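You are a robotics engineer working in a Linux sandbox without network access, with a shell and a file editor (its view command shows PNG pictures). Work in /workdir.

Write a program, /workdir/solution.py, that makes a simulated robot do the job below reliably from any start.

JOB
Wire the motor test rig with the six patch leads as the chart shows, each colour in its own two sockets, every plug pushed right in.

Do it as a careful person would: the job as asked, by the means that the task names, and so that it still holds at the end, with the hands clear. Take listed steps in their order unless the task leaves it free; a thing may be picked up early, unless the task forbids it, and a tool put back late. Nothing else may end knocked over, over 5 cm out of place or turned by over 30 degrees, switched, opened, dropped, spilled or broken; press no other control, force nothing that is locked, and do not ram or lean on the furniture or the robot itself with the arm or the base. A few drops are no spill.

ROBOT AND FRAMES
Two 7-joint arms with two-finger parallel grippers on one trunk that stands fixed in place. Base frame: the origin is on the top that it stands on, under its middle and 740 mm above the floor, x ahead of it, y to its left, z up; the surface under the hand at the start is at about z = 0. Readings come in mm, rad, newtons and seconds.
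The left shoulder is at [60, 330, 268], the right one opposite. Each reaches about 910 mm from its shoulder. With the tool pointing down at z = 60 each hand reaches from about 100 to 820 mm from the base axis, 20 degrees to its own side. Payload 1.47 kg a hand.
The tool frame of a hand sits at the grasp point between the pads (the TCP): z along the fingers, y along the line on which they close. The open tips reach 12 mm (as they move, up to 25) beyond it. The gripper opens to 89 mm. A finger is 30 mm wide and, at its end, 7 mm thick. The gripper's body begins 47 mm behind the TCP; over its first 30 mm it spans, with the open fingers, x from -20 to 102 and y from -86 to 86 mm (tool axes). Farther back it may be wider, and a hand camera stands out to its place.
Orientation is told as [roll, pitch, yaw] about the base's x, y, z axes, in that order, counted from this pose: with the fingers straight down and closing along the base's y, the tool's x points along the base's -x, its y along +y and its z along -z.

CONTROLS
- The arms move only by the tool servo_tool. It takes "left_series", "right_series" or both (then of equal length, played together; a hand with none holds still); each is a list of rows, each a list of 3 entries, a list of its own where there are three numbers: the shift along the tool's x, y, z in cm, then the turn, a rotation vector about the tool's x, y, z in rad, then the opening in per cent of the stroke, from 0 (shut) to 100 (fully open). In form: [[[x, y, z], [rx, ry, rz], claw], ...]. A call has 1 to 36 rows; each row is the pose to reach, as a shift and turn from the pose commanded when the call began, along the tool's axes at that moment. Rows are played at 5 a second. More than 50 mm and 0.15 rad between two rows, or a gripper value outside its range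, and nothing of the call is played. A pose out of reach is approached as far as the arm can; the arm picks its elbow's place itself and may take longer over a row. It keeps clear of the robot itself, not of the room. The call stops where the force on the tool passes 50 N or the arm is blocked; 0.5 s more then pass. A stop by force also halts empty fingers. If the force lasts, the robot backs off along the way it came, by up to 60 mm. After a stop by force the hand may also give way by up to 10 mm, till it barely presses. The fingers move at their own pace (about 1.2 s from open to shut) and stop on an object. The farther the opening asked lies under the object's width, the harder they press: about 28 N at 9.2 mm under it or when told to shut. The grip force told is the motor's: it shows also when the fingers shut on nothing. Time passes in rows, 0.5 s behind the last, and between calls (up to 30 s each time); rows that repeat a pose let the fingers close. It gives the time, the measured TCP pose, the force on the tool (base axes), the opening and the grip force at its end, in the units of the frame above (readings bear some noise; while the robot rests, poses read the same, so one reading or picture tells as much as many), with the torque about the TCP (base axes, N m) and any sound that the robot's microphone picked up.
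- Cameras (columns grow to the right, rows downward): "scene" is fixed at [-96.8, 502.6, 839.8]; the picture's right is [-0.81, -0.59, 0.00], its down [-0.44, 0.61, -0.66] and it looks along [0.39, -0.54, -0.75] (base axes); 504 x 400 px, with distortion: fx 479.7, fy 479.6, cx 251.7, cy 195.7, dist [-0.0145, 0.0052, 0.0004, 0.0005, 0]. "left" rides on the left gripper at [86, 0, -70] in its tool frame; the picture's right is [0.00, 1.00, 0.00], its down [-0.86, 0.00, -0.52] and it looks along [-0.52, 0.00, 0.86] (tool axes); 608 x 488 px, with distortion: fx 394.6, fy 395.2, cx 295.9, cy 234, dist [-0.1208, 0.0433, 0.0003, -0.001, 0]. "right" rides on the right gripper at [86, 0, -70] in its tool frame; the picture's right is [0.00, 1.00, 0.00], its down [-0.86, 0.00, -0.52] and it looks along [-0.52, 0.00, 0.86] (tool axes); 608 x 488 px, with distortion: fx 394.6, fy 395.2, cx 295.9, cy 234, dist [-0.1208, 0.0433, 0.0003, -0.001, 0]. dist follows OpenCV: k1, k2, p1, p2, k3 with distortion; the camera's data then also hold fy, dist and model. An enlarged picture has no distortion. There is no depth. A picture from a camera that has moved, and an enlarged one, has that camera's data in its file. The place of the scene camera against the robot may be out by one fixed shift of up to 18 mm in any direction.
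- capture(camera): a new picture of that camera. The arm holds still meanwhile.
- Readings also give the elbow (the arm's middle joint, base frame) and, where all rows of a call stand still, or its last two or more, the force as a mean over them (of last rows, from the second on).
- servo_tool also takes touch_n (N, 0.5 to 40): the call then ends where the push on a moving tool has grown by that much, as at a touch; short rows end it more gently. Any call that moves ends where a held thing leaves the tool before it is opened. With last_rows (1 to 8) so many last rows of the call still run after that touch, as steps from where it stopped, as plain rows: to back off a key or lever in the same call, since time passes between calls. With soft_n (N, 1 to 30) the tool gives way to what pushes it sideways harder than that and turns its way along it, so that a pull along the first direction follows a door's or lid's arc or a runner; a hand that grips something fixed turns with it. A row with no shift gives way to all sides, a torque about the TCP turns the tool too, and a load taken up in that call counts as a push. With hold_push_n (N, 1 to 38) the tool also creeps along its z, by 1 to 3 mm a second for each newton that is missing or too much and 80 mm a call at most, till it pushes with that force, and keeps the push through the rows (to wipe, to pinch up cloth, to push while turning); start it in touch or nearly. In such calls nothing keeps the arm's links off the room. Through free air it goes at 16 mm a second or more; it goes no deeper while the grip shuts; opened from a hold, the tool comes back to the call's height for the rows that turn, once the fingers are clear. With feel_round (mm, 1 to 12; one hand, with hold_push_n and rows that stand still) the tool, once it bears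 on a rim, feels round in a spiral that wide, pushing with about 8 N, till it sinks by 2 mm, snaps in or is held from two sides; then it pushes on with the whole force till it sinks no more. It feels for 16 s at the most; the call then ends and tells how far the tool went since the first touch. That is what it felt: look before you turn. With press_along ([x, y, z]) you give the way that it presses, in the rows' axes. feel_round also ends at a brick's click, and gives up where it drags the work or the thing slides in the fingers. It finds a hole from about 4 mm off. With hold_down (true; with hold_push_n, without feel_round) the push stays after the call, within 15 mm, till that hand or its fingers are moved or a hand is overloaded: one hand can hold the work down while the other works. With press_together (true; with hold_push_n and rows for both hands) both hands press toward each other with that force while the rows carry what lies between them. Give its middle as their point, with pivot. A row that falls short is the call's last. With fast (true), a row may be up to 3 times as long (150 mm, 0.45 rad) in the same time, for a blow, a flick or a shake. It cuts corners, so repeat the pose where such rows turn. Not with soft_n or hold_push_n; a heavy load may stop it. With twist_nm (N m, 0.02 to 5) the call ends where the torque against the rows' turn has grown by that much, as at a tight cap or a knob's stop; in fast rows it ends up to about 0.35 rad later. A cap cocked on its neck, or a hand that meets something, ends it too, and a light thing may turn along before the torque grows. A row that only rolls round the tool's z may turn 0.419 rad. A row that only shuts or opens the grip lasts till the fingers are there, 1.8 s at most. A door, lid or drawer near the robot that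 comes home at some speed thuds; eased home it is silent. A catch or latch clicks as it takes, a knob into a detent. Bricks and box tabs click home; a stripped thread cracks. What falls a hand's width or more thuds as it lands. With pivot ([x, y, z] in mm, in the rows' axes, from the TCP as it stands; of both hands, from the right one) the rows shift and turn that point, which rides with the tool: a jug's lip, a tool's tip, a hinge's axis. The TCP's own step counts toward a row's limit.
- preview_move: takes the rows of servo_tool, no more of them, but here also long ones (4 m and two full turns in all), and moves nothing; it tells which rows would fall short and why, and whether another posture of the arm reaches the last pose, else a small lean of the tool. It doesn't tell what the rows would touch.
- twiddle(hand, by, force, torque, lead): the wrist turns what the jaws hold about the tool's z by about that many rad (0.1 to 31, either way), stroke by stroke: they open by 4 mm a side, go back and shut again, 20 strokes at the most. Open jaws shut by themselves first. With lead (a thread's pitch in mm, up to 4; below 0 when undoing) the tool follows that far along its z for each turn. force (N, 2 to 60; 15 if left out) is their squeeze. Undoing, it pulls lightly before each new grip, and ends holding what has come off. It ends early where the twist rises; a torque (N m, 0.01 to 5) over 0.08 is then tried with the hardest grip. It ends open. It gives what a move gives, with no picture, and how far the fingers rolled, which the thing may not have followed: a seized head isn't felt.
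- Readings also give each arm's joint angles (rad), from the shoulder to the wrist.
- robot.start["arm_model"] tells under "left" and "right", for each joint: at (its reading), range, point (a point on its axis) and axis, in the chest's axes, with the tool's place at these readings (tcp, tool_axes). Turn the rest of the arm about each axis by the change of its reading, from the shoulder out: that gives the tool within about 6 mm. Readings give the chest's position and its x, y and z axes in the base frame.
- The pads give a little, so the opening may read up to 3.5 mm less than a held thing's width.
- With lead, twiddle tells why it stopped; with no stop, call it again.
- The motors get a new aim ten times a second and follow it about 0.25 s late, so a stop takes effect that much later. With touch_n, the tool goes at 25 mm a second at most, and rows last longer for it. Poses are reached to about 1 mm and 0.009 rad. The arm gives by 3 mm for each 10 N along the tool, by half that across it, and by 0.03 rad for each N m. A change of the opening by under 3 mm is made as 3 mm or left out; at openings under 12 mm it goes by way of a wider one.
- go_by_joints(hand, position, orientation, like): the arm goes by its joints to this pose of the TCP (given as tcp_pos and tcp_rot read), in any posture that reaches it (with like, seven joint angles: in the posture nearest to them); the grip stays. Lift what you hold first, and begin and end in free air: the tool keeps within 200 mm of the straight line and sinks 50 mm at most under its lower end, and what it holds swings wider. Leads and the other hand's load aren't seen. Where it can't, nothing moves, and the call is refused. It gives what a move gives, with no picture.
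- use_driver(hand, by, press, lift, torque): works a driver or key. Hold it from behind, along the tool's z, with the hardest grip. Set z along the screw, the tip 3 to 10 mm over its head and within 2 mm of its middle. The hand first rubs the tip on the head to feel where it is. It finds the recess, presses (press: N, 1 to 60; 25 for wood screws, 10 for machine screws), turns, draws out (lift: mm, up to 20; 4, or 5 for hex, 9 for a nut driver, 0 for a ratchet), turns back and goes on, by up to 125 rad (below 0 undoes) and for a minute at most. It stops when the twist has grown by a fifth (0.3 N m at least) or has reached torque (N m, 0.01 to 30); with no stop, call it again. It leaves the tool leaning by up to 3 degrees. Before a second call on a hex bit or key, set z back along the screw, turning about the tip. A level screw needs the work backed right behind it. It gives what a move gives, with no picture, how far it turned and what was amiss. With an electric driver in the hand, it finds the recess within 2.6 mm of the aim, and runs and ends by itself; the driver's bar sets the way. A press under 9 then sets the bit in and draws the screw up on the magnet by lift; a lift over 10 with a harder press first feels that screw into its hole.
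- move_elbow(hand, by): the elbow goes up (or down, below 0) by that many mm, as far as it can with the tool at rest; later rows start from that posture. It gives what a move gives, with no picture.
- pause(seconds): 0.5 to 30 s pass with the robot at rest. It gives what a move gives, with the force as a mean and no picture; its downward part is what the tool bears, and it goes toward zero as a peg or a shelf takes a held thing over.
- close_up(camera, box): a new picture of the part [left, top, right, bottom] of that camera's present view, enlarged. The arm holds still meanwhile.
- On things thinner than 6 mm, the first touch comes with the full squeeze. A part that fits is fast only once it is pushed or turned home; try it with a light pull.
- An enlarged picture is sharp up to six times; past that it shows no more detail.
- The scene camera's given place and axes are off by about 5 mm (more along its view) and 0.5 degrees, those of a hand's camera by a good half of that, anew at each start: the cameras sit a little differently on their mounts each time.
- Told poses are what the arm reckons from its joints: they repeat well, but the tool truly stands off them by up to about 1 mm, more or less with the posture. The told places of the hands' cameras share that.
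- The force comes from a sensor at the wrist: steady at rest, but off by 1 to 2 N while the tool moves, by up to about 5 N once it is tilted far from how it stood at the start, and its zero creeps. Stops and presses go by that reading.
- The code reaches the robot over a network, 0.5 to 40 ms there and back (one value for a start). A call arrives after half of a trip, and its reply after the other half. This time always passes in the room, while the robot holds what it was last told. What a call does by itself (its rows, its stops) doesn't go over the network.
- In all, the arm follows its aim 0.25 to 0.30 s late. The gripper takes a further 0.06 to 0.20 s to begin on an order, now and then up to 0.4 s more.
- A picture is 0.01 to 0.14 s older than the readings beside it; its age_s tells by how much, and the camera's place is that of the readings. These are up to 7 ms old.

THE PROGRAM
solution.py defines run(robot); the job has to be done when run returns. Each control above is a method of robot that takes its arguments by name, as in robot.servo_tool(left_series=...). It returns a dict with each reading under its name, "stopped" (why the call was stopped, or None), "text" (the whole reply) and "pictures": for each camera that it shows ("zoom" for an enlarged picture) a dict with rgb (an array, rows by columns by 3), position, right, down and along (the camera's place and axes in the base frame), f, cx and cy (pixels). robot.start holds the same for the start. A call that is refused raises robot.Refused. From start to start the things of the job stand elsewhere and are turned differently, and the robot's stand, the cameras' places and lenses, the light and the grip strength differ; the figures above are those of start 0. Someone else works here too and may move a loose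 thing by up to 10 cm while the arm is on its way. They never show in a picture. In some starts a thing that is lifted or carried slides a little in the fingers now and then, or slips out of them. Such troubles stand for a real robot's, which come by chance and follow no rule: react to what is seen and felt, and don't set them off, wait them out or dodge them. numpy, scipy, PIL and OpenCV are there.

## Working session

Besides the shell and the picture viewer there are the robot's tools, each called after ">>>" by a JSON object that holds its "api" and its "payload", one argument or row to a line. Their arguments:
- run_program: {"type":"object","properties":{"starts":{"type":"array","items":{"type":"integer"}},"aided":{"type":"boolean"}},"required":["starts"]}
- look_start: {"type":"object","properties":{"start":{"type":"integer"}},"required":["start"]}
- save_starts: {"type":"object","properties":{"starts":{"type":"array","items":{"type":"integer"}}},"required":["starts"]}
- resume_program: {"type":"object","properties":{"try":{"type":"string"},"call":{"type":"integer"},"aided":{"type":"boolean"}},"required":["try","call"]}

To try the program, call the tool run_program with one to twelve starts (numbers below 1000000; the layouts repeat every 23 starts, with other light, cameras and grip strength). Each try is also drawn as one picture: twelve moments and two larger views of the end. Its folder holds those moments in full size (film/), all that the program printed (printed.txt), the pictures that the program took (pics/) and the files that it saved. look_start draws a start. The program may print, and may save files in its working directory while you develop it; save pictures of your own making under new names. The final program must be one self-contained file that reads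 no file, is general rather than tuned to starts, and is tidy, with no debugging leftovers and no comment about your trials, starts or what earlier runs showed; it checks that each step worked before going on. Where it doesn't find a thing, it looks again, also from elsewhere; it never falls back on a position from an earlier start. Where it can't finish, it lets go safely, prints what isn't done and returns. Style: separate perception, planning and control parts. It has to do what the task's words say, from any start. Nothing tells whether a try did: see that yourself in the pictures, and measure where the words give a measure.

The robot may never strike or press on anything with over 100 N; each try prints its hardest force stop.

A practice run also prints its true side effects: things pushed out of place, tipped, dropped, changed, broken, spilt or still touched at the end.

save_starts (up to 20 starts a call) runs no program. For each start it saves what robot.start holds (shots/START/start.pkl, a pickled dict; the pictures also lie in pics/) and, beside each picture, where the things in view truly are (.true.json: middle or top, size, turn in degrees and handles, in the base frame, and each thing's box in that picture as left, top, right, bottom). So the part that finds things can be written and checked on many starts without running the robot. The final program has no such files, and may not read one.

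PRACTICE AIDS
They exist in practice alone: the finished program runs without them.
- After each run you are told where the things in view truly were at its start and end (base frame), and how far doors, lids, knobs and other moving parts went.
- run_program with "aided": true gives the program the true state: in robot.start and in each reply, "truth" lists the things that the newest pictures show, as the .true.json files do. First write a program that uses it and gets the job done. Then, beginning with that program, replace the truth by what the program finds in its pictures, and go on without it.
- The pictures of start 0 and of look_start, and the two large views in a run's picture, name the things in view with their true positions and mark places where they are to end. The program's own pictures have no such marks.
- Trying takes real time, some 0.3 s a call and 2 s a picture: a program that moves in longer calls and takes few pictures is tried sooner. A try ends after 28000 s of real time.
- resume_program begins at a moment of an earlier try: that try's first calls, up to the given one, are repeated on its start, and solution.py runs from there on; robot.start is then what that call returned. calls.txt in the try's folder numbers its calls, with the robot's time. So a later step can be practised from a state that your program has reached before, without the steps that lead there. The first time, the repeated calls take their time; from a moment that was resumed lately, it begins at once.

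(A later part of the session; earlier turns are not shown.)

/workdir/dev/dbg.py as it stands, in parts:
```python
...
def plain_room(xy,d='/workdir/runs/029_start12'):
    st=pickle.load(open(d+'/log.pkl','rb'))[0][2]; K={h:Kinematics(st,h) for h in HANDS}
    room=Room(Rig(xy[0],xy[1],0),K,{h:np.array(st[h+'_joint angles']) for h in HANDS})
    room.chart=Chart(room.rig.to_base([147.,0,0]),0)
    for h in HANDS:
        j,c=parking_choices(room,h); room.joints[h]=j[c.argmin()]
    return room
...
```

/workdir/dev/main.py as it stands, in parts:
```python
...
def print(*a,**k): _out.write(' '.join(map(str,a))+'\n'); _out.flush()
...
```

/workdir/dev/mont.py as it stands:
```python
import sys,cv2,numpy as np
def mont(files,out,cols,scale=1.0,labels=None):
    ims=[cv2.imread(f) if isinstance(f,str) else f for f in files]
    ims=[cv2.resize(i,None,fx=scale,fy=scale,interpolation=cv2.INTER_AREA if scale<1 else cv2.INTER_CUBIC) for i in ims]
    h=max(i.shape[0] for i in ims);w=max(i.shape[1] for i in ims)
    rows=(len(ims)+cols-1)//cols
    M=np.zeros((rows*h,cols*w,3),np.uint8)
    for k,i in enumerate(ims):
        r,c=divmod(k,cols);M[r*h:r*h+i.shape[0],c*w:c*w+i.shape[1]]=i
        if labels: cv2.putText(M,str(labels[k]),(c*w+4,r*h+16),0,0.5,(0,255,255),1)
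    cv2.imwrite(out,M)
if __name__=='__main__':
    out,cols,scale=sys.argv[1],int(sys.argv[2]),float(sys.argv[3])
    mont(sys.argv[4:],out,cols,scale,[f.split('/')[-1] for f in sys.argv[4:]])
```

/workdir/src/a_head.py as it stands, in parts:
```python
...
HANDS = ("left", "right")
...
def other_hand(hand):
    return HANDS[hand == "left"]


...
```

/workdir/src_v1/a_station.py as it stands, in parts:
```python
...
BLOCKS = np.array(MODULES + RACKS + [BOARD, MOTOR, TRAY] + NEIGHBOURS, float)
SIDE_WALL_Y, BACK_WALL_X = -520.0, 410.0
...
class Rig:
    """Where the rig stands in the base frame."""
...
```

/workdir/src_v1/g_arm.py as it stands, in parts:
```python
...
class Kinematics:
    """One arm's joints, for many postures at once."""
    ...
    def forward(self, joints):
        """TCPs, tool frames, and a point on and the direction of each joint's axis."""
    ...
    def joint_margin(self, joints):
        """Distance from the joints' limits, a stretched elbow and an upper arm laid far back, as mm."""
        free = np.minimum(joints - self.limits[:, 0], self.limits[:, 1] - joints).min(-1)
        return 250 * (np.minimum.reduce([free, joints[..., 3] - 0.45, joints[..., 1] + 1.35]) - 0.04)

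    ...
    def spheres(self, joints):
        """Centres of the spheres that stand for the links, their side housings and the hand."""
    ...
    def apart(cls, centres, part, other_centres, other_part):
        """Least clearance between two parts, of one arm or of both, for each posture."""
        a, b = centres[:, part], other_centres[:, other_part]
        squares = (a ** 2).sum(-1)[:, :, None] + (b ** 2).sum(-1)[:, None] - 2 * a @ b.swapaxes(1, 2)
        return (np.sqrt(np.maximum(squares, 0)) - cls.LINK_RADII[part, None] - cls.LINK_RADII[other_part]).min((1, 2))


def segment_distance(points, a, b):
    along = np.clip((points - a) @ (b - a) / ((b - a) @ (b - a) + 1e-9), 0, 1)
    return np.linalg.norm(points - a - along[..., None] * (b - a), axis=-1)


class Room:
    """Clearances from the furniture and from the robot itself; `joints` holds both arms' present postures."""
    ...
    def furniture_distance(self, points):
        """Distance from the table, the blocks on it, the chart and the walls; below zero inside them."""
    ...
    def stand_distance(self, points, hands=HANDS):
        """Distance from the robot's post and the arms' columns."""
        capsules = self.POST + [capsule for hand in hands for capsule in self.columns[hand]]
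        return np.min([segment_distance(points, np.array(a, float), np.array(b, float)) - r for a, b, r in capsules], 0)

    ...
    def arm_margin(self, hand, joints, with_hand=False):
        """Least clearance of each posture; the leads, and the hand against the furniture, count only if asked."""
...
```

```bash
cd /workdir; cat > dev/calls.py <<'E'
import sys,re,pickle
import numpy as np
np.set_printoptions(precision=1,suppress=True,linewidth=200)
log=pickle.load(open(f'/workdir/runs/{sys.argv[1]}/log.pkl','rb')); lo,hi=map(int,sys.argv[2:4]); hs=sys.argv[4:] 
for i,(n,kw,o) in list(enumerate(log))[lo:hi+1]:
    if isinstance(o,str): print(i,n,'REF',np.array(kw.get('position',0)),np.array(kw.get('like',0))); continue
    s=f'{i} {n[:5]} '
    for h in hs or [h for h in('left','right') if h+'_series' in kw or kw.get('hand')==h]:
        if h+'_tcp_pos' in o:
            s+=f" {h[0]} {np.array(o[h+'_tcp_pos'])} {np.array(o[h+'_tcp_rot'])} F{np.array(o[h+'_ft_force']).round()} o{o[h+'_opening']}"
            if h+'_series' in kw: s+=f" n{len(kw[h+'_series'])} d{10*np.array(kw[h+'_series'][-1][0])}"
            if n=='go_by_joints': s+=f" q{np.array(o[h+'_joint angles'])}"
    print(s,(o.get('stopped') or '')[28:90])
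E
python3 dev/calls.py 034_start4 196 210; python3 dev/calls.py 034_start1 613 622 left right;  python3 dev/calls.py 034_start14 456 464 left right; python3 dev/calls.py 034_start5 108 113 left right
```

```text
196 servo  r [297.5 -67.5  97.1] [ 0.  -0.   2.6] F[1. 0. 0.] o0.0 n15 d[-0.2 -0.2 21.7] ): the force on the tool changed by as much as was asked; the 
197 servo  r [298.  -67.   96.9] [-0.   0.   2.6] F[ 0. -0.  5.] o0.0 n1 d[0.1 0.1 2.4] 
198 servo  r [298.7 -66.6  96.5] [-0.   0.   2.6] F[-2. -0. 10.] o0.0 n1 d[-0.1  0.3  2.7] 
199 servo  r [298.5 -66.3  96.3] [-0.   0.   2.6] F[-1. -2. 14.] o0.0 n1 d[-0.7  0.8  2.4] 
200 servo  r [298.2 -66.9  94.6] [-0.   0.   2.6] F[-1. -1. 15.] o0.0 n1 d[-0.1  1.3  1.8] 
201 servo  r [297.6 -67.2  92.6] [-0.   0.   2.6] F[-1. -1. 16.] o0.0 n1 d[-0.2  0.7  2.2] 
202 servo  r [297.6 -66.9  91.4] [-0.   0.   2.6] F[-1. -1. 18.] o0.0 n1 d[-0.3  0.8  2.8] 
203 servo  r [297.8 -66.5  92.7] [-0.   0.   2.6] F[-0. -1.  4.] o0.0 n1 d[-0.2  0.8  2.7] ): the force on the tool passed its limit at 50 N (the reading
204 servo  r [298.3 -66.   92.7] [-0.   0.   2.6] F[-1. -1. 10.] o0.0 n1 d[-0.   0.6  3.5] 
205 servo  r [299.2 -65.5  92.4] [-0.   0.   2.6] F[-3. -3. 20.] o0.0 n1 d[-0.1  0.9  3.5] 
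206 servo  r [298.8 -65.7  91.8] [-0.   0.   2.6] F[-2. -3. 24.] o0.0 n1 d[-0.8  1.9  3.5] 
207 servo  r [299.3 -65.2  92.9] [-0.   0.   2.6] F[-1. -1.  6.] o0.0 n1 d[-0.4  1.8  2. ] ): the force on the tool passed its limit at 50 N (the reading
208 servo  r [299.4 -64.7  92.8] [-0.   0.   2.6] F[-1. -2. 13.] o0.0 n1 d[-0.4  0.8  3.5] 
209 servo  r [297.6 -66.9  92.8] [-0.   0.   2.6] F[ 1. -0.  1.] o0.0 n1 d[-0.1  1.1 -4.7] 
210 servo  r [297.8 -66.7 105.2] [0.  0.  2.6] F[ 0.  0. -0.] o0.0 n1 d[  0.1  -0.3 -12.7] 
613 servo  l [358.8 115.  136.9] [-0.   1.1 -1.3] F[-1.  1. -0.] o12.0 n7 d[ 18.4   0.1 -26. ] r [ 360.1 -330.4  564.3] [ 0.   0.2 -3. ] F[-0. -1.  0.] o20.8 
614 servo  l [358.2 116.7 116. ] [-0.   1.1 -1.3] F[-1.  1. -0.] o12.0 n7 d[-17.7  -0.1  11.2] r [ 360.1 -330.3  564.3] [ 0.   0.2 -3. ] F[-0. -0. -0.] o20.8 
615 servo  l [358.  116.5 128.3] [-0.   1.1 -1.3] F[-1.  1. -0.] o12.0 n1 d[10.6  0.  -5.6] r [ 360.2 -330.4  564.3] [ 0.   0.2 -3. ] F[-0. -0. -0.] o20.8 
616 go_by  l [358.2 116.5 128.3] [-0.   1.1 -1.3] F[-1.  1. -0.] o12.0 q[-1.4 -1.1  2.   1.7  0.2  1.8  2.2] r [333.9  49.9 430.2] [-0.4 -0.8 -0. ] F[-0. -1. -0.] o20.8 q[ 0.3  0.1  1.1  1.6 -0.9  1.8 -1.6] 
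617 go_by_joints REF [271.8 170.7 247.6] [ 0.4  0.6  1.3  1.6 -1.   1.7 -1.8]
618 go_by  l [358.3 116.4 128.3] [-0.   1.1 -1.3] F[-1.  1. -0.] o12.0 q[-1.4 -1.1  2.   1.7  0.2  1.8  2.2] r [319.4 115.5 336.3] [-0.5 -0.6  0.3] F[-0. -1. -0.] o20.8 q[ 0.4  0.3  1.1  1.6 -0.9  1.7 -1.7] 
619 go_by_joints REF [271.8 170.7 247.6] [ 0.4  0.6  1.3  1.6 -1.   1.7 -1.8]
620 go_by_joints REF [298.8 145.  289.3] [ 0.4  0.5  1.2  1.6 -1.   1.7 -1.7]
621 go_by_joints REF [309.9 130.9 311.9] [ 0.4  0.4  1.2  1.6 -1.   1.7 -1.7]
622 go_by_joints REF [271.8 170.7 247.6] [ 0.6  0.4  1.   1.6 -0.8  1.5 -1.9]
456 servo  l [199.8  81.3 451.1] [-0.  -0.7 -0.5] F[ 0.  1. -1.] o19.5 r [316.5 -15.5 476.4] [0.  0.  2.4] F[ 0. -0. -0.] o12.0 n7 d[28.2 18.  12.4] 
457 servo  l [199.8  81.3 451.1] [-0.  -0.7 -0.5] F[-0.  1. -1.] o19.5 r [329.1 -47.  464.4] [0.  0.  2.4] F[ 0.  0. -0.] o12.0 n7 d[29.8 15.5 12.1] 
458 go_by  l [254.7  84.1 507.6] [-1.4 -0.8  1.4] F[-0.  2. -2.] o19.5 q[ 1.3 -0.9  0.3  2.5 -1.2  1.4 -0.7] r [328.8 -46.9 464.4] [0.  0.  2.4] F[ 0.  0. -0.] o12.0 q[ 0.2 -0.2  0.5  1.6  0.1  1.8  1.5] 
459 go_by  l [217.1 -15.2 364.2] [-1.7 -0.2  0.9] F[-0.  2. -1.] o19.5 q[ 0.7 -1.1  0.8  2.9 -2.   0.5  0.9] r [328.8 -46.9 464.4] [0.  0.  2.4] F[ 0.  0. -0.] o12.0 q[ 0.2 -0.2  0.5  1.6  0.1  1.8  1.5] 
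460 go_by_joints REF [243.9  19.3 278.8] [ 0.5 -1.2  0.9  3.  -2.2  0.3  1.3]
461 go_by  l [228.2  -3.6 322.7] [-1.7 -0.2  0.9] F[-0.  1. -1.] o19.5 q[ 0.7 -1.1  0.8  3.  -2.1  0.5  1.1] r [328.8 -46.9 464.4] [0.  0.  2.4] F[ 0.  0. -0.] o12.0 q[ 0.2 -0.2  0.5  1.6  0.1  1.8  1.5] 
462 go_by_joints REF [243.9  19.3 278.8] [ 0.5 -1.2  0.9  3.  -2.2  0.3  1.3]
463 go_by  l [235.1   5.3 301.3] [-1.6 -0.1  0.9] F[-0.  2. -1.] o19.5 q[ 0.7 -1.1  0.8  3.  -2.1  0.4  1.2] r [328.8 -46.9 464.4] [0.  0.  2.4] F[ 0. -0. -0.] o12.0 q[ 0.2 -0.2  0.5  1.6  0.1  1.8  1.5] 
464 go_by_joints REF [243.9  19.3 278.8] [ 0.5 -1.2  0.9  3.  -2.2  0.3  1.3]
108 servo  l [365.2 175.5 237.4] [ 0.   0.  -3.1] F[ 0. -0. -0.] o11.5 n14 d[ -66.6  112.9 -186.2] r [ 360.  -330.6  564.3] [-0.2 -0.1  1.1] F[-0.  0.  0.] o88.8 
109 servo  l [364.7 122.  377.6] [ 0.  -0.  -2.9] F[-0. -0. -0.] o11.5 n11 d[  -1.2   54.3 -140.4] r [ 360.  -330.5  564.4] [-0.2 -0.1  1.1] F[0. 0. 0.] o88.8 
110 servo  l [347.3  18.7 462.5] [ 0.  -0.  -2.8] F[-0. -0. -0.] o11.5 n6 d[-40.   96.9 -84. ] r [ 359.9 -330.5  564.4] [-0.2 -0.1  1.1] F[-0.  0.  0.] o88.8 
111 go_by  l [347.4  19.  462.1] [ 0.  -0.  -2.8] F[-0. -0. -0.] o11.5 q[-0.7 -0.4  1.2  1.4  0.4  1.8  0.8] r [ 274.2 -149.9  487.4] [-0.1 -0.6  1.1] F[-0.  0.  0.] o88.8 q[ 0.4 -1.   0.   2.2  0.3  1.4  2.5] m was blocked (forearm on something outside); the commanded po
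112 servo  l [347.3  18.9 462.1] [ 0.  -0.  -2.8] F[-0. -0. -0.] o11.5 r [ 274.2 -149.9  487.4] [-0.1 -0.6  1.1] F[-0. -0.  0.] o18.0 n1 d[0. 0. 0.] 
113 go_by  l [347.4  18.9 462.1] [ 0.  -0.  -2.8] F[-0. -0. -0.] o11.5 q[-0.7 -0.4  1.2  1.4  0.4  1.8  0.8] r [ 320.1 -144.2  462.5] [ 0.  -0.7  1.6] F[-0.  0.  0.] o18.0 q[ 0.1 -0.7  0.   2.1  0.7  1.6  1.7] 
```

```bash
cd /workdir/dev; ls ../runs/034_start5 | grep -v "^d[0-9]\|pkl" ; cat > u.py <<'E'
from dbg import *
d='/workdir/runs/034_start5'; log=pickle.load(open(d+'/log.pkl','rb')); K={h:Kinematics(log[0][2],h) for h in HANDS}
place,err=pickle.load(open(d+'/cal2.pkl','rb')); print(place)
print(log[111][1]); print(log[111][2]['text'][-700:])
q0=np.array(log[110][2]['right_joint angles']); q1=np.array(log[111][2]['right_joint angles']); aim=np.array(log[111][1]['like'])
room=Room(Rig(*place),K,{'left':np.array(log[110][2]['left_joint angles']),'right':q0})
print(q0,q1,aim)
for q in (q0,q1,aim):
    c=K['right'].spheres(q[None])[0]; print(room.arm_margin('right',q[None],True), (room.furniture_distance(c)-K['right'].LINK_RADII).round()[:14], c[5:10].round().tolist())
print(log[111][2]['right_elbow'],SIDE_WALL_Y,BACK_WALL_X,BLOCKS)
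E
python3 u.py; cat ../src/a_station.py | head -52
```

```text
calls.txt
dbg.txt
film
film.png
pics
printed.txt
solution.py
[329.91 -15.34   0.  ]
{'hand': 'right', 'position': [243.00534733898894, -123.29836740580538, 462.89189989375], 'orientation': [1.1102230246251565e-16, -0.7000000000000004, 1.0471975511965979], 'like': [0.16458298415568073, -1.1666247468350115, 0.14859368813358476, 2.3971705283747853, 0.6217102513420723, 1.385530394919094, 2.402235855000086]}
, -0.387, 1.171, 1.436, 0.372, 1.845, 0.819]
left_elbow: [24.0, 232.0, 547.0]
right_tcp_pos: [274.2, -149.9, 487.4]
right_tcp_rot: [-0.124, -0.567, 1.121]
right_ft_force: [-0.2, 0.0, 0.1]
right_torque: [-0.02, 0.0, 0.0]
right_opening: 88.8
right_finger_force: 0.0
right_joint angles: [0.428, -0.99, 0.042, 2.232, 0.272, 1.367, 2.534]
right_elbow: [-138.1, -418.0, 473.1]
the right forearm leant on something, up to 96 N
chest position: [0.0, -0.1, 268.1]
chest axes: [[1.0, 0.0, 0.0], [0.0, 1.0, 0.0], [0.0, 0.0, 1.0]]
hardest press of base, trunk or arm so far: 56 N
stops so far: 1
stopped (right hand): the arm was blocked (forearm on something outside); the commanded pose is now the measured one
[ 0.03 -0.45 -0.02  1.5  -0.01  1.9   2.01] [ 0.43 -0.99  0.04  2.23  0.27  1.37  2.53] [ 0.16 -1.17  0.15  2.4   0.62  1.39  2.4 ]
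[67.47] [139. 202. 197. 148. 143. 158.  89.  91. 146. 153. 135.  99. 146. 154.] [[-21.0, -315.0, 555.0], [-20.0, -388.0, 554.0], [1.0, -389.0, 656.0], [6.0, -333.0, 659.0], [74.0, -333.0, 699.0]]
[10.31] [139. 199. 163. 104.  64.  72.  10.  33.  85. 124. 146. 158. 196. 226.] [[-145.0, -402.0, 472.0], [-114.0, -467.0, 475.0], [-79.0, -447.0, 570.0], [-97.0, -395.0, 570.0], [-31.0, -361.0, 596.0]]
[35.84] [139. 202. 184. 130. 110. 128.  61.  85. 139. 165. 173. 168. 205. 220.] [[-191.0, -346.0, 429.0], [-175.0, -416.0, 439.0], [-140.0, -395.0, 534.0], [-145.0, -340.0, 528.0], [-74.0, -320.0, 554.0]]
[-138.1, -418.0, 473.1] -520.0 410.0 [[-111.  111.  105.  203.   42.]
 [-111.   -5.  -79.   79.   42.]
 [  14.  111.  -79.   79.   42.]
 [-111.  111. -203. -105.   42.]
 [-124.  124.  242.  366.   20.]
 [-124.  124. -366. -242.   20.]
 [-120.  120. -213.  213.   10.]
 [  53.   89. -188. -118.   78.]
 [-135.  145.  400.  600.   26.]
 [-150.  160.  600. 1500.   90.]
 [ 160.  420.  380. 1500.  270.]]

# ======================================================================
# The workstation, in the rig's own frame (origin on the table under the rig's middle)
# ======================================================================

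PANEL_Z, RACK_Z, BOARD_Z = 42.0, 20.0, 10.0
SOCKETS = {
    "PULSE": (-78, 154), "0 V": (-28, 154), "+12 V": (22, 154),
    "GROUND": (-82, 52), "SPEED": (-82, 0), "OUT B": (-82, -52), "POWER": (-32, 52), "OUT A": (-32, -52),
    "IN": (50, 52), "OUT": (50, -52), "PLUS": (-78, -154), "MINUS": (-18, -154),
}
SOCKET_POINTS = lifted(np.array(list(SOCKETS.values())), PANEL_Z)
RING_RADIUS = 7.5

# Blocks that stand on the table: x from, x to, y from, y to, height.
MODULES = [(-111, 111, 105, 203, PANEL_Z), (-111, -5, -79, 79, PANEL_Z),
           (14, 111, -79, 79, PANEL_Z), (-111, 111, -203, -105, PANEL_Z)]
RACKS = [(-124, 124, 242, 366, RACK_Z), (-124, 124, -366, -242, RACK_Z)]
BOARD = (-120, 120, -213, 213, BOARD_Z)
MOTOR = (53, 89, -188, -118, 78)
TRAY = (-135, 145, 400, 600, 26)
NEIGHBOURS = [(-150, 160, 600, 1500, 90), (160, 420, 380, 1500, 270)]
SURFACES = np.array(MODULES + RACKS + [BOARD, MOTOR], float)
BLOCKS = np.array(MODULES + RACKS + [BOARD, MOTOR, TRAY] + NEIGHBOURS, float)
SIDE_WALL_Y, BACK_WALL_X = -520.0, 410.0
TABLE_EDGE_X = -20.0  # in the base frame


def within(block, xy, margin=0.0):
    return ((xy[..., 0] > block[0] - margin) & (xy[..., 0] < block[1] + margin)
            & (xy[..., 1] > block[2] - margin) & (xy[..., 1] < block[3] + margin))


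class Rig:
    """Where the rig stands in the base frame."""

    def __init__(self, x, y, yaw):
        self.place = np.array([x, y, yaw], float)
        self.origin, self.axes = np.array([x, y, 0.0]), turn(yaw * UP)
        self.sockets = dict(zip(SOCKETS, self.to_base(SOCKET_POINTS)))

    def to_base(self, points):
        return np.asarray(points, float) @ self.axes.T + self.origin

    def to_local(self, points):
        return (np.asarray(points, float) - self.origin) @ self.axes

    def height(self, points, margin=0.0):
        """Height of the highest surface within `margin` of each point."""
        local = self.to_local(lifted(points, 0.0))
        return np.max([within(block, local, margin) * block[4] for block in SURFACES], 0)
```

```bash
cd /workdir/dev; cat > gbj.py <<'E'
from dbg import *
rows=[]
for d in sorted(glob.glob('/workdir/runs/03[1-9]_start*')):
    if not os.path.exists(d+'/log.pkl') or not os.path.exists(d+'/cal2.pkl'): continue
    log=pickle.load(open(d+'/log.pkl','rb'))
    if 'arm_model' not in log[0][2]: continue
    K={h:Kinematics(log[0][2],h) for h in HANDS}; place,err=pickle.load(open(d+'/cal2.pkl','rb')); st={}
    for i,(n,kw,o) in enumerate(log):
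        before=dict(st)
        if not isinstance(o,str): st.update(o)
        if n!='go_by_joints': continue
        h=kw['hand']; g=other_hand(h); q0=np.array(before[h+'_joint angles']); aim=np.array(kw['like']); qo=np.array(before[g+'_joint angles'])
        q1=None if isinstance(o,str) else np.array(o[h+'_joint angles'])
        rows.append(dict(d=d[-11:],i=i,h=h,q0=q0,aim=aim,qo=qo,q1=q1,dt=None if q1 is None else o['clock']-before['clock'],K=K,place=place,op=before[h+'_opening'],oo=before[g+'_opening']))
out=[]
for r in rows:
    K,h=r['K'],r['h']; path=np.linspace(r['q0'],r['aim'],21); c=K[h].spheres(path); o=K[other_hand(h)].spheres(r['qo'][None])
    D=np.linalg.norm(c[:,:,None]-o[:,None],axis=-1)-Kinematics.LINK_RADII[:,None]-Kinematics.LINK_RADII
    tcp=K[h].forward(path)[0]; room=Room(Rig(*r['place']),K,{h:r['q0'],other_hand(h):r['qo']})
    r.update(D=D,ag=D[-1].min(),ap=D.min(),a0=D[0].min(),dev=segment_distance(tcp,tcp[0],tcp[-1]).max(),sink=min(tcp[0,2],tcp[-1,2])-tcp[:,2].min(),
      off=9 if r['q1'] is None else np.abs(r['q1']-r['aim']).max(), stand=(room.stand_distance(c[:,8:])-Kinematics.LINK_RADII[8:]).min(),
      self=min(Kinematics.apart(c,Kinematics.WRIST_AND_HAND,c,Kinematics.UPPER_ARM).min(),999),jm=K[h].joint_margin(path).min(),span=np.abs(r['aim']-r['q0']).max())
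    del r['K']
pickle.dump(rows,open('gbj.pkl','wb'))
A=lambda k:np.array([r[k] for r in rows],float)
print(len(rows),'refused',(A('off')==9).sum(),'off>.06',((A('off')>.06)&(A('off')<9)).sum())
for lo,hi in itertools.pairwise([-99,20,30,40,50,55,60,70,80,100,999]):
    m=(A('ap')>lo)&(A('ap')<=hi); print(lo,hi,m.sum(),(A('off')[m]==9).sum(),((A('off')[m]>.06)&(A('off')[m]<9)).sum())
seen=set()
for r in rows:
    key=(r['d'],tuple(r['aim'].round(0)))
    if r['off']>.06 and key not in seen:
        seen.add(key); k=np.unravel_index(r['D'].argmin(),r['D'].shape)
        print(r['d'],r['i'],r['h'][0],'off %.2f a0 %d ap %d ag %d'%(r['off'],r['a0'],r['ap'],r['ag']),[int(x) for x in k[1:]],'dev %d sink %d stand %d self %d jm %d'%(r['dev'],r['sink'],r['stand'],r['self'],r['jm']),r['aim'].round(1))
E
python3 gbj.py | head -70
```

```text
3856 refused 166 off>.06 594
-99 20 6 0 0
20 30 34 14 3
30 40 125 30 9
40 50 173 16 21
50 55 87 1 13
55 60 80 6 7
60 70 128 10 20
70 80 99 1 16
80 100 207 12 36
100 999 2917 76 469
/031_start0 2 l off 0.06 a0 409 ap 293 ag 293 [13, 17] dev 11 sink 0 stand 206 self 149 jm 155 [ 1.6 -0.6 -0.8  2.4 -0.4  1.2 -2. ]
/031_start0 7 l off 0.21 a0 200 ap 165 ag 165 [13, 17] dev 15 sink 0 stand 177 self 250 jm 211 [ 1.4  0.  -0.4  2.1  0.1  1.1  2. ]
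/031_start0 8 l off 0.09 a0 165 ap 144 ag 144 [13, 17] dev 3 sink 2 stand 176 self 267 jm 107 [ 1.8  0.1 -0.7  2.   0.1  1.1  2.6]
/031_start0 10 l off 0.09 a0 144 ap 144 ag 249 [13, 17] dev 24 sink 0 stand 70 self 37 jm 43 [ 2.  -1.1 -0.6  2.9 -1.1  1.5  1. ]
/031_start0 12 l off 0.10 a0 248 ap 119 ag 119 [13, 2] dev 79 sink 0 stand 69 self 40 jm 55 [ 1.1  0.   0.3  1.9 -0.8  1.7 -0.7]
/031_start0 16 l off 0.07 a0 187 ap 187 ag 214 [11, 19] dev 97 sink 0 stand 174 self 186 jm 106 [-1.2  0.6  2.1  2.5 -0.4  0.6 -2. ]
/031_start0 18 l off 0.07 a0 214 ap 162 ag 176 [17, 1] dev 1 sink 0 stand 139 self 184 jm 147 [-1.3  0.4  2.4  2.4 -0.5  1.  -0.2]
/031_start0 19 l off 0.09 a0 175 ap 147 ag 147 [13, 2] dev 2 sink 0 stand 132 self 218 jm 85 [-1.4  0.1  2.7  2.3 -0.5  1.3  1.5]
/031_start0 28 r off 0.07 a0 311 ap 311 ag 329 [12, 6] dev 1 sink 0 stand 205 self 247 jm 216 [0.6 0.  0.1 2.  0.2 1.3 1. ]
/031_start0 38 r off 0.07 a0 254 ap 253 ag 256 [8, 6] dev 1 sink 0 stand 182 self 152 jm 155 [-1.2 -0.6  1.4  2.2  0.9  1.6 -1.1]
/031_start0 39 r off 0.07 a0 271 ap 259 ag 259 [8, 6] dev 0 sink 0 stand 221 self 193 jm 183 [-1.3 -0.6  1.5  2.1  0.9  1.6 -1.8]
/031_start0 45 r off 0.09 a0 69 ap 69 ag 191 [12, 3] dev 11 sink 0 stand 88 self 289 jm 243 [ 1.9  0.2 -0.9  1.8 -0.2  1.6  0.8]
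/031_start0 107 l off 0.08 a0 284 ap 246 ag 282 [11, 19] dev 3 sink 0 stand 244 self 249 jm 54 [ 0.8 -0.1 -0.   2.2 -0.   1.1 -2.4]
/031_start0 127 l off 0.09 a0 455 ap 455 ag 463 [17, 1] dev 0 sink 0 stand 172 self 155 jm 118 [ 0.3 -0.1 -0.2  2.5  0.2  1.1 -1.1]
/031_start0 133 l off 0.08 a0 321 ap 320 ag 347 [19, 1] dev 5 sink 0 stand 147 self 131 jm 93 [ 0.4 -0.1  0.   2.4  0.5  1.  -0.4]
/031_start0 179 l off 0.07 a0 356 ap 274 ag 274 [17, 20] dev 1 sink 0 stand 200 self 184 jm 103 [ 0.5 -0.1  0.   2.   0.4  1.3 -1.7]
/031_start0 310 r off 0.08 a0 379 ap 342 ag 342 [5, 6] dev 1 sink 0 stand 156 self 99 jm 60 [-1.1 -0.4  0.7  2.6  0.5  1.2 -2.8]
/031_start0 314 r off 0.07 a0 346 ap 346 ag 368 [5, 6] dev 0 sink 0 stand 162 self 115 jm 160 [-1.  -0.3  0.8  2.5  0.3  1.3 -1.5]
/031_start0 331 l off 0.07 a0 213 ap 156 ag 156 [20, 15] dev 192 sink 0 stand 235 self 284 jm 215 [0.  0.6 0.8 1.4 0.3 1.6 1.2]
/031_start0 448 l off 0.07 a0 249 ap 127 ag 127 [17, 1] dev 24 sink 16 stand 183 self 273 jm 213 [ 0.2 -0.   0.8  2.1  0.   1.1 -1.6]
/031_start0 555 l off 0.08 a0 144 ap 91 ag 94 [15, 1] dev 43 sink 14 stand 82 self 184 jm 138 [ 0.2  0.2  1.2  2.1 -0.6  1.2  0.6]
/031_start0 557 l off 0.08 a0 94 ap 94 ag 161 [15, 1] dev 8 sink 0 stand 120 self 265 jm 246 [ 0.2 -0.   0.8  2.1  0.   1.1 -0. ]
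/031_start0 584 l off 0.20 a0 104 ap 104 ag 163 [17, 1] dev 5 sink 0 stand 95 self 212 jm 169 [0.2 0.  0.8 2.1 0.  1.1 0.6]
031_start12 5 l off 0.06 a0 165 ap 60 ag 62 [19, 1] dev 23 sink 0 stand 134 self 305 jm 103 [ 0.6  1.1  1.2  0.9 -0.6  1.7 -0.2]
031_start12 10 l off 0.07 a0 63 ap 60 ag 81 [20, 1] dev 95 sink 0 stand 131 self 160 jm 159 [ 2.4 -0.4 -1.1  2.4 -0.7  0.7  0.7]
031_start12 12 l off 0.07 a0 81 ap 81 ag 109 [19, 1] dev 80 sink 8 stand 136 self 164 jm 178 [ 1.9  0.7 -1.3  1.7  1.   1.5 -1. ]
031_start12 13 l off 0.07 a0 108 ap 91 ag 91 [19, 1] dev 0 sink 0 stand 124 self 291 jm 278 [ 1.9  0.8 -1.3  1.7  1.3  1.6 -1.3]
031_start12 24 r off 0.07 a0 281 ap 248 ag 248 [5, 6] dev 2 sink 0 stand 100 self 40 jm 113 [-1.1 -0.9  0.8  2.5  0.6  1.7 -0.1]
031_start12 26 r off 0.06 a0 260 ap 260 ag 365 [5, 6] dev 11 sink 0 stand 129 self 72 jm 124 [-0.2 -0.1  0.7  2.2  0.1  1.6 -1.8]
031_start12 34 r off 0.08 a0 475 ap 287 ag 287 [13, 6] dev 5 sink 0 stand 126 self 115 jm 127 [ 2.  -0.8 -0.9  2.5 -0.6  1.7 -0.2]
031_start12 35 r off 0.10 a0 286 ap 227 ag 236 [13, 6] dev 1 sink 1 stand 86 self 102 jm 88 [ 2.2 -0.9 -0.5  2.8 -0.8  1.6  1.5]
031_start12 36 r off 0.11 a0 236 ap 236 ag 239 [13, 4] dev 0 sink 0 stand 85 self 100 jm 85 [ 2.2 -0.9 -0.5  2.8 -0.8  1.6  1.6]
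031_start12 41 r off 0.12 a0 426 ap 272 ag 272 [13, 3] dev 19 sink 0 stand 60 self 58 jm 30 [ 2.3 -0.7 -1.2  2.5 -0.6  1.9  2.8]
031_start12 42 r off 0.12 a0 271 ap 208 ag 208 [13, 3] dev 1 sink 0 stand 60 self 59 jm 58 [ 2.7 -0.8 -1.1  2.6 -0.7  1.9  2.8]
031_start12 44 r off 0.11 a0 208 ap 198 ag 212 [13, 6] dev 8 sink 0 stand 70 self 72 jm 82 [ 2.2 -0.8 -0.8  2.4 -0.7  1.9  1. ]
031_start12 45 r off 0.08 a0 212 ap 212 ag 320 [13, 6] dev 10 sink 0 stand 171 self 156 jm 102 [ 1.8 -0.9 -0.6  2.2 -0.7  1.9 -0.8]
031_start12 61 r off 0.08 a0 277 ap 185 ag 185 [15, 0] dev 4 sink 1 stand 132 self 142 jm 102 [ 1.  -0.   0.1  2.5 -0.4  0.4  0.6]
031_start12 64 r off 0.11 a0 162 ap 85 ag 85 [13, 6] dev 4 sink 0 stand 131 self 277 jm 275 [ 1.   0.1  0.2  2.  -0.3  0.9  0.9]
031_start12 84 l off 9.00 a0 398 ap 376 ag 376 [20, 13] dev 58 sink 0 stand 198 self 240 jm 113 [-0.2 -0.9  0.3  2.3  1.6  0.2  0.5]
031_start12 85 l off 2.44 a0 398 ap 392 ag 402 [6, 9] dev 37 sink 0 stand 209 self 283 jm 164 [-0.5 -0.7  0.1  1.9  0.8  1.1 -0. ]
031_start12 256 r off 0.06 a0 424 ap 243 ag 243 [13, 6] dev 10 sink 0 stand 150 self 182 jm 97 [ 0.6 -0.   0.4  2.2 -0.2  1.2  2.6]
031_start12 321 r off 0.06 a0 288 ap 288 ag 371 [13, 6] dev 2 sink 1 stand 209 self 203 jm 35 [ 0.   0.2  0.6  2.2 -0.2  1.  -1.2]
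031_start12 340 r off 0.09 a0 308 ap 308 ag 369 [13, 6] dev 4 sink 0 stand 196 self 167 jm 39 [ 0.2  0.1  0.5  2.2 -0.1  0.8  1.2]
031_start12 411 l off 0.09 a0 401 ap 179 ag 179 [18, 17] dev 147 sink 1 stand 233 self 272 jm 213 [-0.2  0.1  0.7  1.5  0.7  1.8  1.7]
031_start12 454 r off 0.07 a0 418 ap 418 ag 426 [2, 4] dev 5 sink 0 stand 198 self 201 jm 154 [-0.2  0.1 -0.6  2.2 -0.1  1.3 -1.8]
031_start12 555 r off 0.07 a0 446 ap 422 ag 422 [12, 6] dev 2 sink 0 stand 164 self 163 jm 130 [ 1.  -0.2 -0.5  2.4 -0.3  1.3 -2. ]
/032_start0 7 l off 0.26 a0 201 ap 165 ag 165 [13, 17] dev 15 sink 0 stand 177 self 249 jm 211 [ 1.4 -0.  -0.4  2.1  0.1  1.1  2. ]
/032_start0 8 l off 0.08 a0 165 ap 143 ag 143 [13, 17] dev 3 sink 2 stand 176 self 267 jm 107 [ 1.8  0.1 -0.7  2.   0.1  1.1  2.6]
/032_start0 10 l off 0.09 a0 143 ap 143 ag 249 [13, 17] dev 23 sink 0 stand 70 self 37 jm 43 [ 2.  -1.1 -0.6  2.9 -1.1  1.5  1. ]
/032_start0 12 l off 0.07 a0 248 ap 118 ag 118 [13, 2] dev 79 sink 0 stand 69 self 40 jm 55 [ 1.1  0.   0.3  1.9 -0.8  1.7 -0.7]
/032_start0 16 l off 0.08 a0 187 ap 187 ag 214 [11, 19] dev 94 sink 0 stand 174 self 186 jm 109 [-1.2  0.6  2.1  2.5 -0.4  0.6 -2. ]
/032_start0 18 l off 0.07 a0 214 ap 163 ag 176 [17, 1] dev 1 sink 0 stand 139 self 184 jm 147 [-1.3  0.4  2.4  2.4 -0.5  1.  -0.2]
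/032_start0 19 l off 0.08 a0 176 ap 147 ag 147 [13, 2] dev 2 sink 0 stand 131 self 218 jm 85 [-1.4  0.1  2.7  2.3 -0.5  1.3  1.5]
/032_start0 28 r off 0.06 a0 312 ap 312 ag 329 [12, 6] dev 1 sink 0 stand 205 self 247 jm 216 [0.6 0.  0.1 2.  0.2 1.3 1. ]
/032_start0 37 r off 0.06 a0 246 ap 243 ag 244 [8, 6] dev 1 sink 0 stand 141 self 76 jm 112 [-1.  -0.7  1.2  2.3  0.9  1.6  0.6]
/032_start0 38 r off 0.07 a0 257 ap 255 ag 257 [8, 6] dev 1 sink 0 stand 185 self 153 jm 158 [-1.2 -0.6  1.4  2.2  0.9  1.6 -1.1]
/032_start0 39 r off 0.07 a0 272 ap 260 ag 260 [8, 6] dev 0 sink 0 stand 222 self 194 jm 184 [-1.3 -0.6  1.5  2.1  0.9  1.6 -1.8]
/032_start0 45 r off 0.07 a0 71 ap 71 ag 192 [12, 3] dev 10 sink 0 stand 90 self 289 jm 245 [ 1.8  0.2 -0.9  1.8 -0.2  1.6  0.8]
/032_start0 72 l off 9.00 a0 308 ap 296 ag 296 [7, 2] dev 3 sink 0 stand 83 self 67 jm 38 [-0.4 -1.1  1.   3.   0.7  0.8  2. ]Traceback (most recent call last):
  File "/workdir/dev/gbj.py", line 34, in <module>
    print(r['d'],r['i'],r['h'][0],'off %.2f a0 %d ap %d ag %d'%(r['off'],r['a0'],r['ap'],r['ag']),[int(x) for x in k[1:]],'dev %d sink %d stand %d self %d jm %d'%(r['dev'],r['sink'],r['stand'],r['self'],r['jm']),r['aim'].round(1))
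    ~~~~~^^^^^^^^^^^^^^^^^^^^^^^^^^^^^^^^^^^^^^^^^^^^^^^^^^^^^^^^^^^^^^^^^^^^^^^^^^^^^^^^^^^^^^^^^^^^^^^^^^^^^^^^^^^^^^^^^^^^^^^^^^^^^^^^^^^^^^^^^^^^^^^^^^^^^^^^^^^^^^^^^^^^^^^^^^^^^^^^^^^^^^^^^^^^^^^^^^^^^^^^^^^^^^^^^^^^^^^^^^^^^
BrokenPipeError: [Errno 32] Broken pipe
```

```bash
cd /workdir/dev; cat > gbj2.py <<'E'
from dbg import *
rows=pickle.load(open('gbj.pkl','rb')); seen=set()
for r in rows:
    key=(r['d'],tuple((r['aim'][:6]/1.5).round(0)),r['i']//40)
    if r['off']>.27 and key not in seen:
        seen.add(key); k=np.unravel_index(r['D'].argmin(),r['D'].shape)
        print(r['d'][-11:].replace('_start','.').strip('/'),r['i'],r['h'][0],'REF' if r['off']==9 else '%.1f'%r['off'],'a %d %d %d'%(r['a0'],r['ap'],r['ag']),'%d/%d'%k[1:],'dv%d sk%d st%d sf%d jm%d'%(r['dev'],r['sink'],r['stand'],r['self'],r['jm']),' '.join('%.1f'%x for x in r['aim']))
E
python3 gbj2.py | cut -c1-120 | head -70
```

```text
031.12 84 l REF a 398 376 376 20/13 dv58 sk0 st198 sf240 jm113 -0.2 -0.9 0.3 2.3 1.6 0.2 0.5
031.12 85 l 2.4 a 398 392 402 6/9 dv37 sk0 st209 sf283 jm164 -0.5 -0.7 0.1 1.9 0.8 1.1 -0.0
032.0 72 l REF a 308 296 296 7/2 dv3 sk0 st83 sf67 jm38 -0.4 -1.1 1.0 3.0 0.7 0.8 2.0
032.0 80 l REF a 297 296 296 7/2 dv0 sk0 st83 sf67 jm38 -0.4 -1.1 1.0 3.0 0.7 0.8 2.0
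032.12 47 r 0.4 a 421 189 189 8/6 dv71 sk0 st97 sf153 jm36 1.9 1.2 -2.7 2.0 0.8 1.9 2.5
032.6 5 l 0.4 a 195 128 145 17/1 dv2 sk0 st175 sf258 jm195 1.4 0.0 -0.3 2.1 0.1 1.1 -0.5
033.6 6 l 0.5 a 195 128 145 17/1 dv2 sk0 st174 sf258 jm194 1.4 0.0 -0.3 2.1 0.1 1.1 -0.5
034.1 109 r 0.3 a 87 52 52 20/19 dv4 sk0 st120 sf185 jm38 0.4 -1.1 0.5 2.3 0.3 1.2 -2.9
034.1 439 l 0.5 a 256 54 54 20/19 dv46 sk0 st105 sf172 jm39 -0.6 -1.2 0.2 2.3 1.1 1.8 2.3
034.1 617 r REF a 62 33 33 12/5 dv16 sk0 st113 sf297 jm279 0.4 0.6 1.3 1.6 -1.0 1.7 -1.8
034.1 625 r REF a 48 23 23 12/5 dv1 sk0 st113 sf296 jm277 0.8 0.4 0.8 1.7 -0.8 1.4 -1.9
034.1 628 r REF a 48 21 21 12/5 dv1 sk0 st113 sf296 jm271 0.8 0.3 0.6 1.7 -0.7 1.4 -1.9
034.1 640 r REF a 45 31 31 20/17 dv0 sk0 st139 sf299 jm263 0.4 0.6 1.2 1.6 -1.1 1.6 -1.8
034.1 651 r REF a 32 23 23 12/5 dv2 sk0 st113 sf296 jm273 0.8 0.4 0.8 1.7 -0.8 1.4 -1.9
034.1 654 r REF a 32 21 21 12/5 dv4 sk0 st113 sf296 jm271 0.8 0.3 0.6 1.7 -0.7 1.4 -1.9
034.1 680 r REF a 58 46 46 12/5 dv0 sk0 st159 sf299 jm268 0.6 0.4 0.9 1.6 -1.0 1.6 -1.9
034.1 696 r REF a 55 22 22 12/5 dv4 sk0 st113 sf296 jm277 0.8 0.4 0.8 1.7 -0.8 1.4 -1.9
034.1 699 r REF a 55 20 20 12/5 dv4 sk0 st113 sf296 jm271 0.8 0.3 0.6 1.7 -0.7 1.4 -1.9
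034.1 1052 l 3.0 a 247 137 137 20/13 dv57 sk0 st189 sf271 jm88 0.1 -1.0 0.1 1.9 0.0 1.3 -2.5
034.1 1053 l 2.6 a 136 32 104 20/12 dv108 sk0 st150 sf188 jm18 0.1 -0.9 0.2 1.8 -1.5 -0.1 -1.1
034.1 1055 l 0.6 a 348 348 353 2/20 dv115 sk4 st54 sf308 jm63 1.0 -1.1 0.5 1.2 -0.8 1.4 -1.3
034.1 1151 l 1.5 a 148 148 440 13/1 dv218 sk0 st146 sf228 jm189 -0.7 -0.4 0.0 1.6 -0.1 1.8 1.5
034.10 53 r REF a 82 62 62 12/3 dv7 sk0 st62 sf254 jm44 1.8 1.0 -1.0 1.1 0.3 2.0 2.8
034.10 308 l REF a 414 86 86 19/17 dv243 sk0 st232 sf272 jm214 0.2 0.5 0.8 1.5 0.3 1.4 0.9
034.11 627 r 0.8 a 295 52 73 19/15 dv73 sk0 st49 sf210 jm74 0.2 -1.0 0.7 1.9 -0.2 1.6 -2.5
034.11 782 r 0.5 a 311 54 54 18/20 dv16 sk0 st140 sf163 jm46 -0.3 -1.1 0.3 2.3 0.9 1.6 2.1
034.14 442 l 0.5 a 233 106 107 20/17 dv59 sk0 st130 sf205 jm38 0.2 -1.2 0.3 2.0 -0.1 1.7 -2.6
034.14 458 l 0.5 a 107 40 40 20/15 dv22 sk0 st81 sf146 jm43 0.8 -1.1 0.5 2.6 -1.0 1.0 -0.9
034.14 460 l REF a 78 78 124 20/19 dv5 sk0 st45 sf29 jm32 0.5 -1.2 0.9 3.0 -2.2 0.3 1.3
034.14 506 l REF a 157 85 125 20/18 dv53 sk0 st39 sf23 jm32 0.6 -1.2 0.9 3.0 -2.2 0.3 1.4
034.14 520 l REF a 122 122 125 20/18 dv0 sk0 st36 sf20 jm25 0.6 -1.2 0.9 3.0 -2.2 0.3 1.4
034.14 560 l REF a 116 116 123 20/18 dv0 sk0 st41 sf25 jm29 0.5 -1.2 0.9 3.0 -2.2 0.3 1.4
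034.14 600 l REF a 98 98 124 20/18 dv2 sk0 st44 sf28 jm32 0.5 -1.2 0.9 3.0 -2.2 0.3 1.4
034.14 640 l REF a 112 111 126 20/19 dv1 sk0 st43 sf27 jm30 0.6 -1.2 0.9 3.0 -2.2 0.3 1.4
034.14 685 l REF a 88 88 119 20/18 dv2 sk0 st50 sf34 jm32 0.5 -1.2 0.9 3.0 -2.2 0.2 1.3
034.14 729 l REF a 73 55 122 17/16 dv44 sk0 st48 sf32 jm32 0.5 -1.2 0.9 3.0 -2.2 0.2 1.3
034.14 775 l REF a 116 116 124 20/18 dv0 sk0 st40 sf24 jm31 0.5 -1.2 0.9 3.0 -2.1 0.3 1.4
034.15 929 l REF a 429 98 98 20/1 dv249 sk0 st91 sf148 jm65 0.8 -0.5 0.5 2.7 0.4 0.2 -2.8
034.2 600 r REF a 97 56 63 13/0 dv27 sk0 st31 sf208 jm242 1.7 0.4 0.1 2.0 -1.3 1.9 -0.5
034.2 977 l 0.5 a 261 54 54 18/20 dv67 sk0 st139 sf192 jm46 -0.3 -1.1 0.3 2.3 0.9 1.6 2.1
034.20 462 l 0.5 a 214 46 46 18/19 dv75 sk0 st153 sf181 jm36 -0.2 -1.2 0.3 2.3 0.9 1.6 2.2
034.20 496 r 0.5 a 311 61 72 19/15 dv76 sk0 st67 sf238 jm75 0.0 -1.0 0.5 1.8 0.2 1.7 -2.0
034.20 497 r 0.3 a 71 58 58 19/20 dv14 sk0 st58 sf216 jm61 0.1 -1.1 0.8 2.0 0.2 1.4 -2.4
034.20 781 r 3.2 a 129 121 121 19/7 dv76 sk0 st211 sf209 jm64 0.7 -1.1 0.1 2.1 -0.1 1.6 -2.0
034.20 783 r 0.9 a 64 62 144 20/7 dv60 sk0 st50 sf226 jm65 1.4 -1.0 0.1 2.3 -1.6 0.4 -0.6
034.3 244 l 0.3 a 75 42 65 15/17 dv25 sk0 st97 sf155 jm47 0.5 -1.1 0.5 2.3 0.2 1.2 -2.8
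034.3 800 l 0.5 a 260 78 78 18/20 dv66 sk0 st166 sf161 jm35 -0.2 -1.2 0.2 2.4 0.8 1.6 2.2
034.5 111 r 0.3 a 231 84 84 20/19 dv19 sk0 st175 sf146 jm35 0.2 -1.2 0.1 2.4 0.6 1.4 2.4
034.5 503 r 0.4 a 210 90 188 17/11 dv44 sk0 st76 sf284 jm71 0.4 -1.0 0.5 1.4 -0.3 1.8 -1.2
034.5 1149 l 1.0 a 349 349 463 17/1 dv111 sk0 st136 sf63 jm88 0.6 -0.8 -0.6 1.8 -0.2 1.5 -1.7
034.9 140 r 2.4 a 235 47 49 18/20 dv36 sk0 st161 sf159 jm22 0.4 -1.2 0.4 2.4 0.3 1.1 2.9
034.9 141 r 0.4 a 50 43 248 18/20 dv173 sk0 st99 sf178 jm90 0.1 -0.9 0.2 1.6 1.6 -1.2 0.4
034.9 142 r 1.3 a 248 129 129 19/13 dv93 sk0 st153 sf235 jm28 0.0 -1.0 0.2 2.0 1.1 0.2 1.5
```

```bash
cd /workdir/dev; cat > gbj3.py <<'E'
from dbg import *
import matplotlib; matplotlib.use('Agg'); import matplotlib.pyplot as plt
rows=pickle.load(open('gbj.pkl','rb')); K=plain_room((330,-15)).kinematics
print(K['left'].limits.T)
fig,ax=plt.subplots(2,3,figsize=(18,11))
for j,h in enumerate(HANDS):
    R=[r for r in rows if r['h']==h]; aim=np.array([r['aim'] for r in R]); off=np.array([r['off'] for r in R]); P=K[h].forward(aim)[2]; el=P[:,3]
    for m,c,s in ((off<.12,'0.7',4),((off>=.12)&(off<.27),'g',12),((off>=.27)&(off<1),'b',25),((off>=1)&(off<9),'r',40),(off==9,'k',14)):
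        ax[j,0].scatter(el[m,1],el[m,0],c=c,s=s); ax[j,1].scatter(aim[m,2],aim[m,1],c=c,s=s); ax[j,2].scatter(aim[m,3],aim[m,5],c=c,s=s)
    ax[j,0].set_title(h+' elbow y,x'); ax[j,1].set_title('q2,q1'); ax[j,2].set_title('q3,q5')
plt.tight_layout(); plt.savefig('/workdir/view/a.png',dpi=70)
for r in rows:
    if 1<r['off']<9 : print(r['d'],r['i'],r['q0'],r['aim'],r['q1'],round(r['dt'],1))
E
python3 gbj3.py
```

```text
Traceback (most recent call last):
  File "/workdir/dev/gbj3.py", line 2, in <module>
    import matplotlib; matplotlib.use('Agg'); import matplotlib.pyplot as plt
    ^^^^^^^^^^^^^^^^^
ModuleNotFoundError: No module named 'matplotlib'
```

View /workdir/view/a.png

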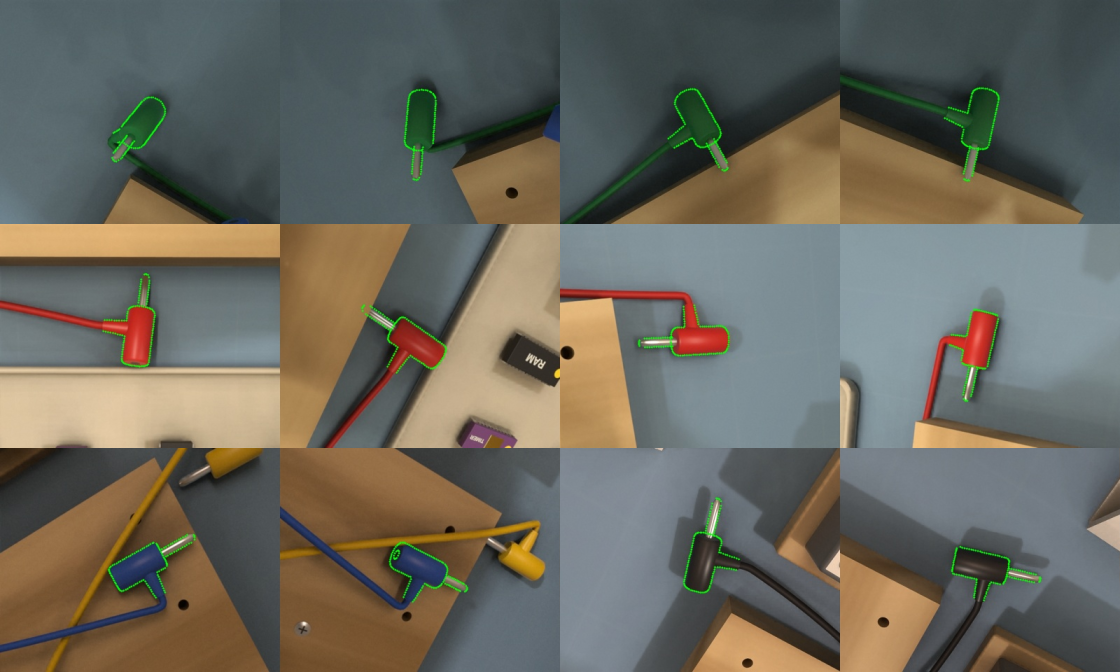

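```bash
cd /workdir/dev; cat > gbj3.py <<'E'
from dbg import *
rows=pickle.load(open('gbj.pkl','rb')); K=plain_room((330,-15)).kinematics
print(K['left'].limits.T)
def sc(x,y,off,title):
    im=np.full((380,460,3),255,np.uint8); x0,x1,y0,y1=x.min(),x.max(),y.min(),y.max()
    for m,c,s in ((off<.12,(190,190,190),1),((off>=.12)&(off<.27),(0,160,0),2),(off==9,(0,0,0),2),((off>=.27)&(off<1),(255,0,0),3),((off>=1)&(off<9),(0,0,255),4)):
        for a,b in zip(x[m],y[m]): cv2.circle(im,(int(10+440*(a-x0)/(x1-x0)),int(370-345*(b-y0)/(y1-y0))),s,c,-1)
    cv2.putText(im,f'{title} x {x0:.1f}..{x1:.1f} y {y0:.1f}..{y1:.1f}',(4,14),0,0.45,(0,0,0)); return im
out=[]
for j,h in enumerate(HANDS):
    R=[r for r in rows if r['h']==h]; aim=np.array([r['aim'] for r in R]); off=np.array([r['off'] for r in R]); P=K[h].forward(aim)[2]; el=P[:,3]
    out.append(np.hstack([sc(el[:,1],el[:,0],off,h+' elbow y,x'),sc(aim[:,2],aim[:,1],off,'q2,q1'),sc(aim[:,3],aim[:,5],off,'q3,q5')]))
cv2.imwrite('/workdir/view/a.png',np.vstack(out))
for r in rows:
    if 1<r['off']<9 : print(r['d'],r['i'],r['q0'].round(1),r['aim'].round(1),r['q1'].round(1),round(r['dt'],1))
E
python3 gbj3.py
```

```text
[[-3.05 -2.02 -3.05 -0.05 -3.05 -1.66 -3.05]
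 [ 3.05  2.06  3.05  3.16  3.05  3.11  3.05]]
031_start12 85 [-0.8 -0.4 -0.   1.5 -0.   1.9 -0.5] [-0.5 -0.7  0.1  1.9  0.8  1.1 -0. ] [ 1.8 -0.6 -0.7  1.2  2.2 -1.4 -2.1] 6.5
/034_start1 1052 [-1.  -0.4  0.   1.5  0.   1.9 -2. ] [ 0.1 -1.   0.1  1.9  0.   1.3 -2.5] [-0.4 -0.4  0.3  1.1 -2.8 -1.5  0.4] 5.3
/034_start1 1053 [-0.4 -0.4  0.3  1.1 -2.8 -1.5  0.4] [ 0.1 -0.9  0.2  1.8 -1.5 -0.1 -1.1] [ 0.8  0.8  2.8  1.5 -0.3 -1.6  0.4] 5.1
/034_start1 1151 [ 1.   0.1  0.1  2.4 -0.5  0.6  1.5] [-0.7 -0.4  0.   1.6 -0.1  1.8  1.5] [ 0.8 -0.1 -0.   2.2 -0.3  0.8  1.4] 1.4
034_start20 781 [-0.8 -0.5 -0.   1.5 -0.   1.9 -2. ] [ 0.7 -1.1  0.1  2.1 -0.1  1.6 -2. ] [-0.1 -0.6  0.2  1.6 -2.8 -1.6  0.7] 6.3
/034_start9 140 [ 0.  -0.5  0.   1.5 -0.   1.9  1.7] [ 0.4 -1.2  0.4  2.4  0.3  1.1  2.9] [ 1.3 -0.4  0.2  1.9  2.5 -1.3  0.6] 5.0
/034_start9 142 [ 0.5 -0.8  0.3  1.6  1.3 -1.5  0.3] [ 0.  -1.   0.2  2.   1.1  0.2  1.5] [ 1.2 -0.7  0.1  1.6  1.8 -0.8  0.2] 1.8
```

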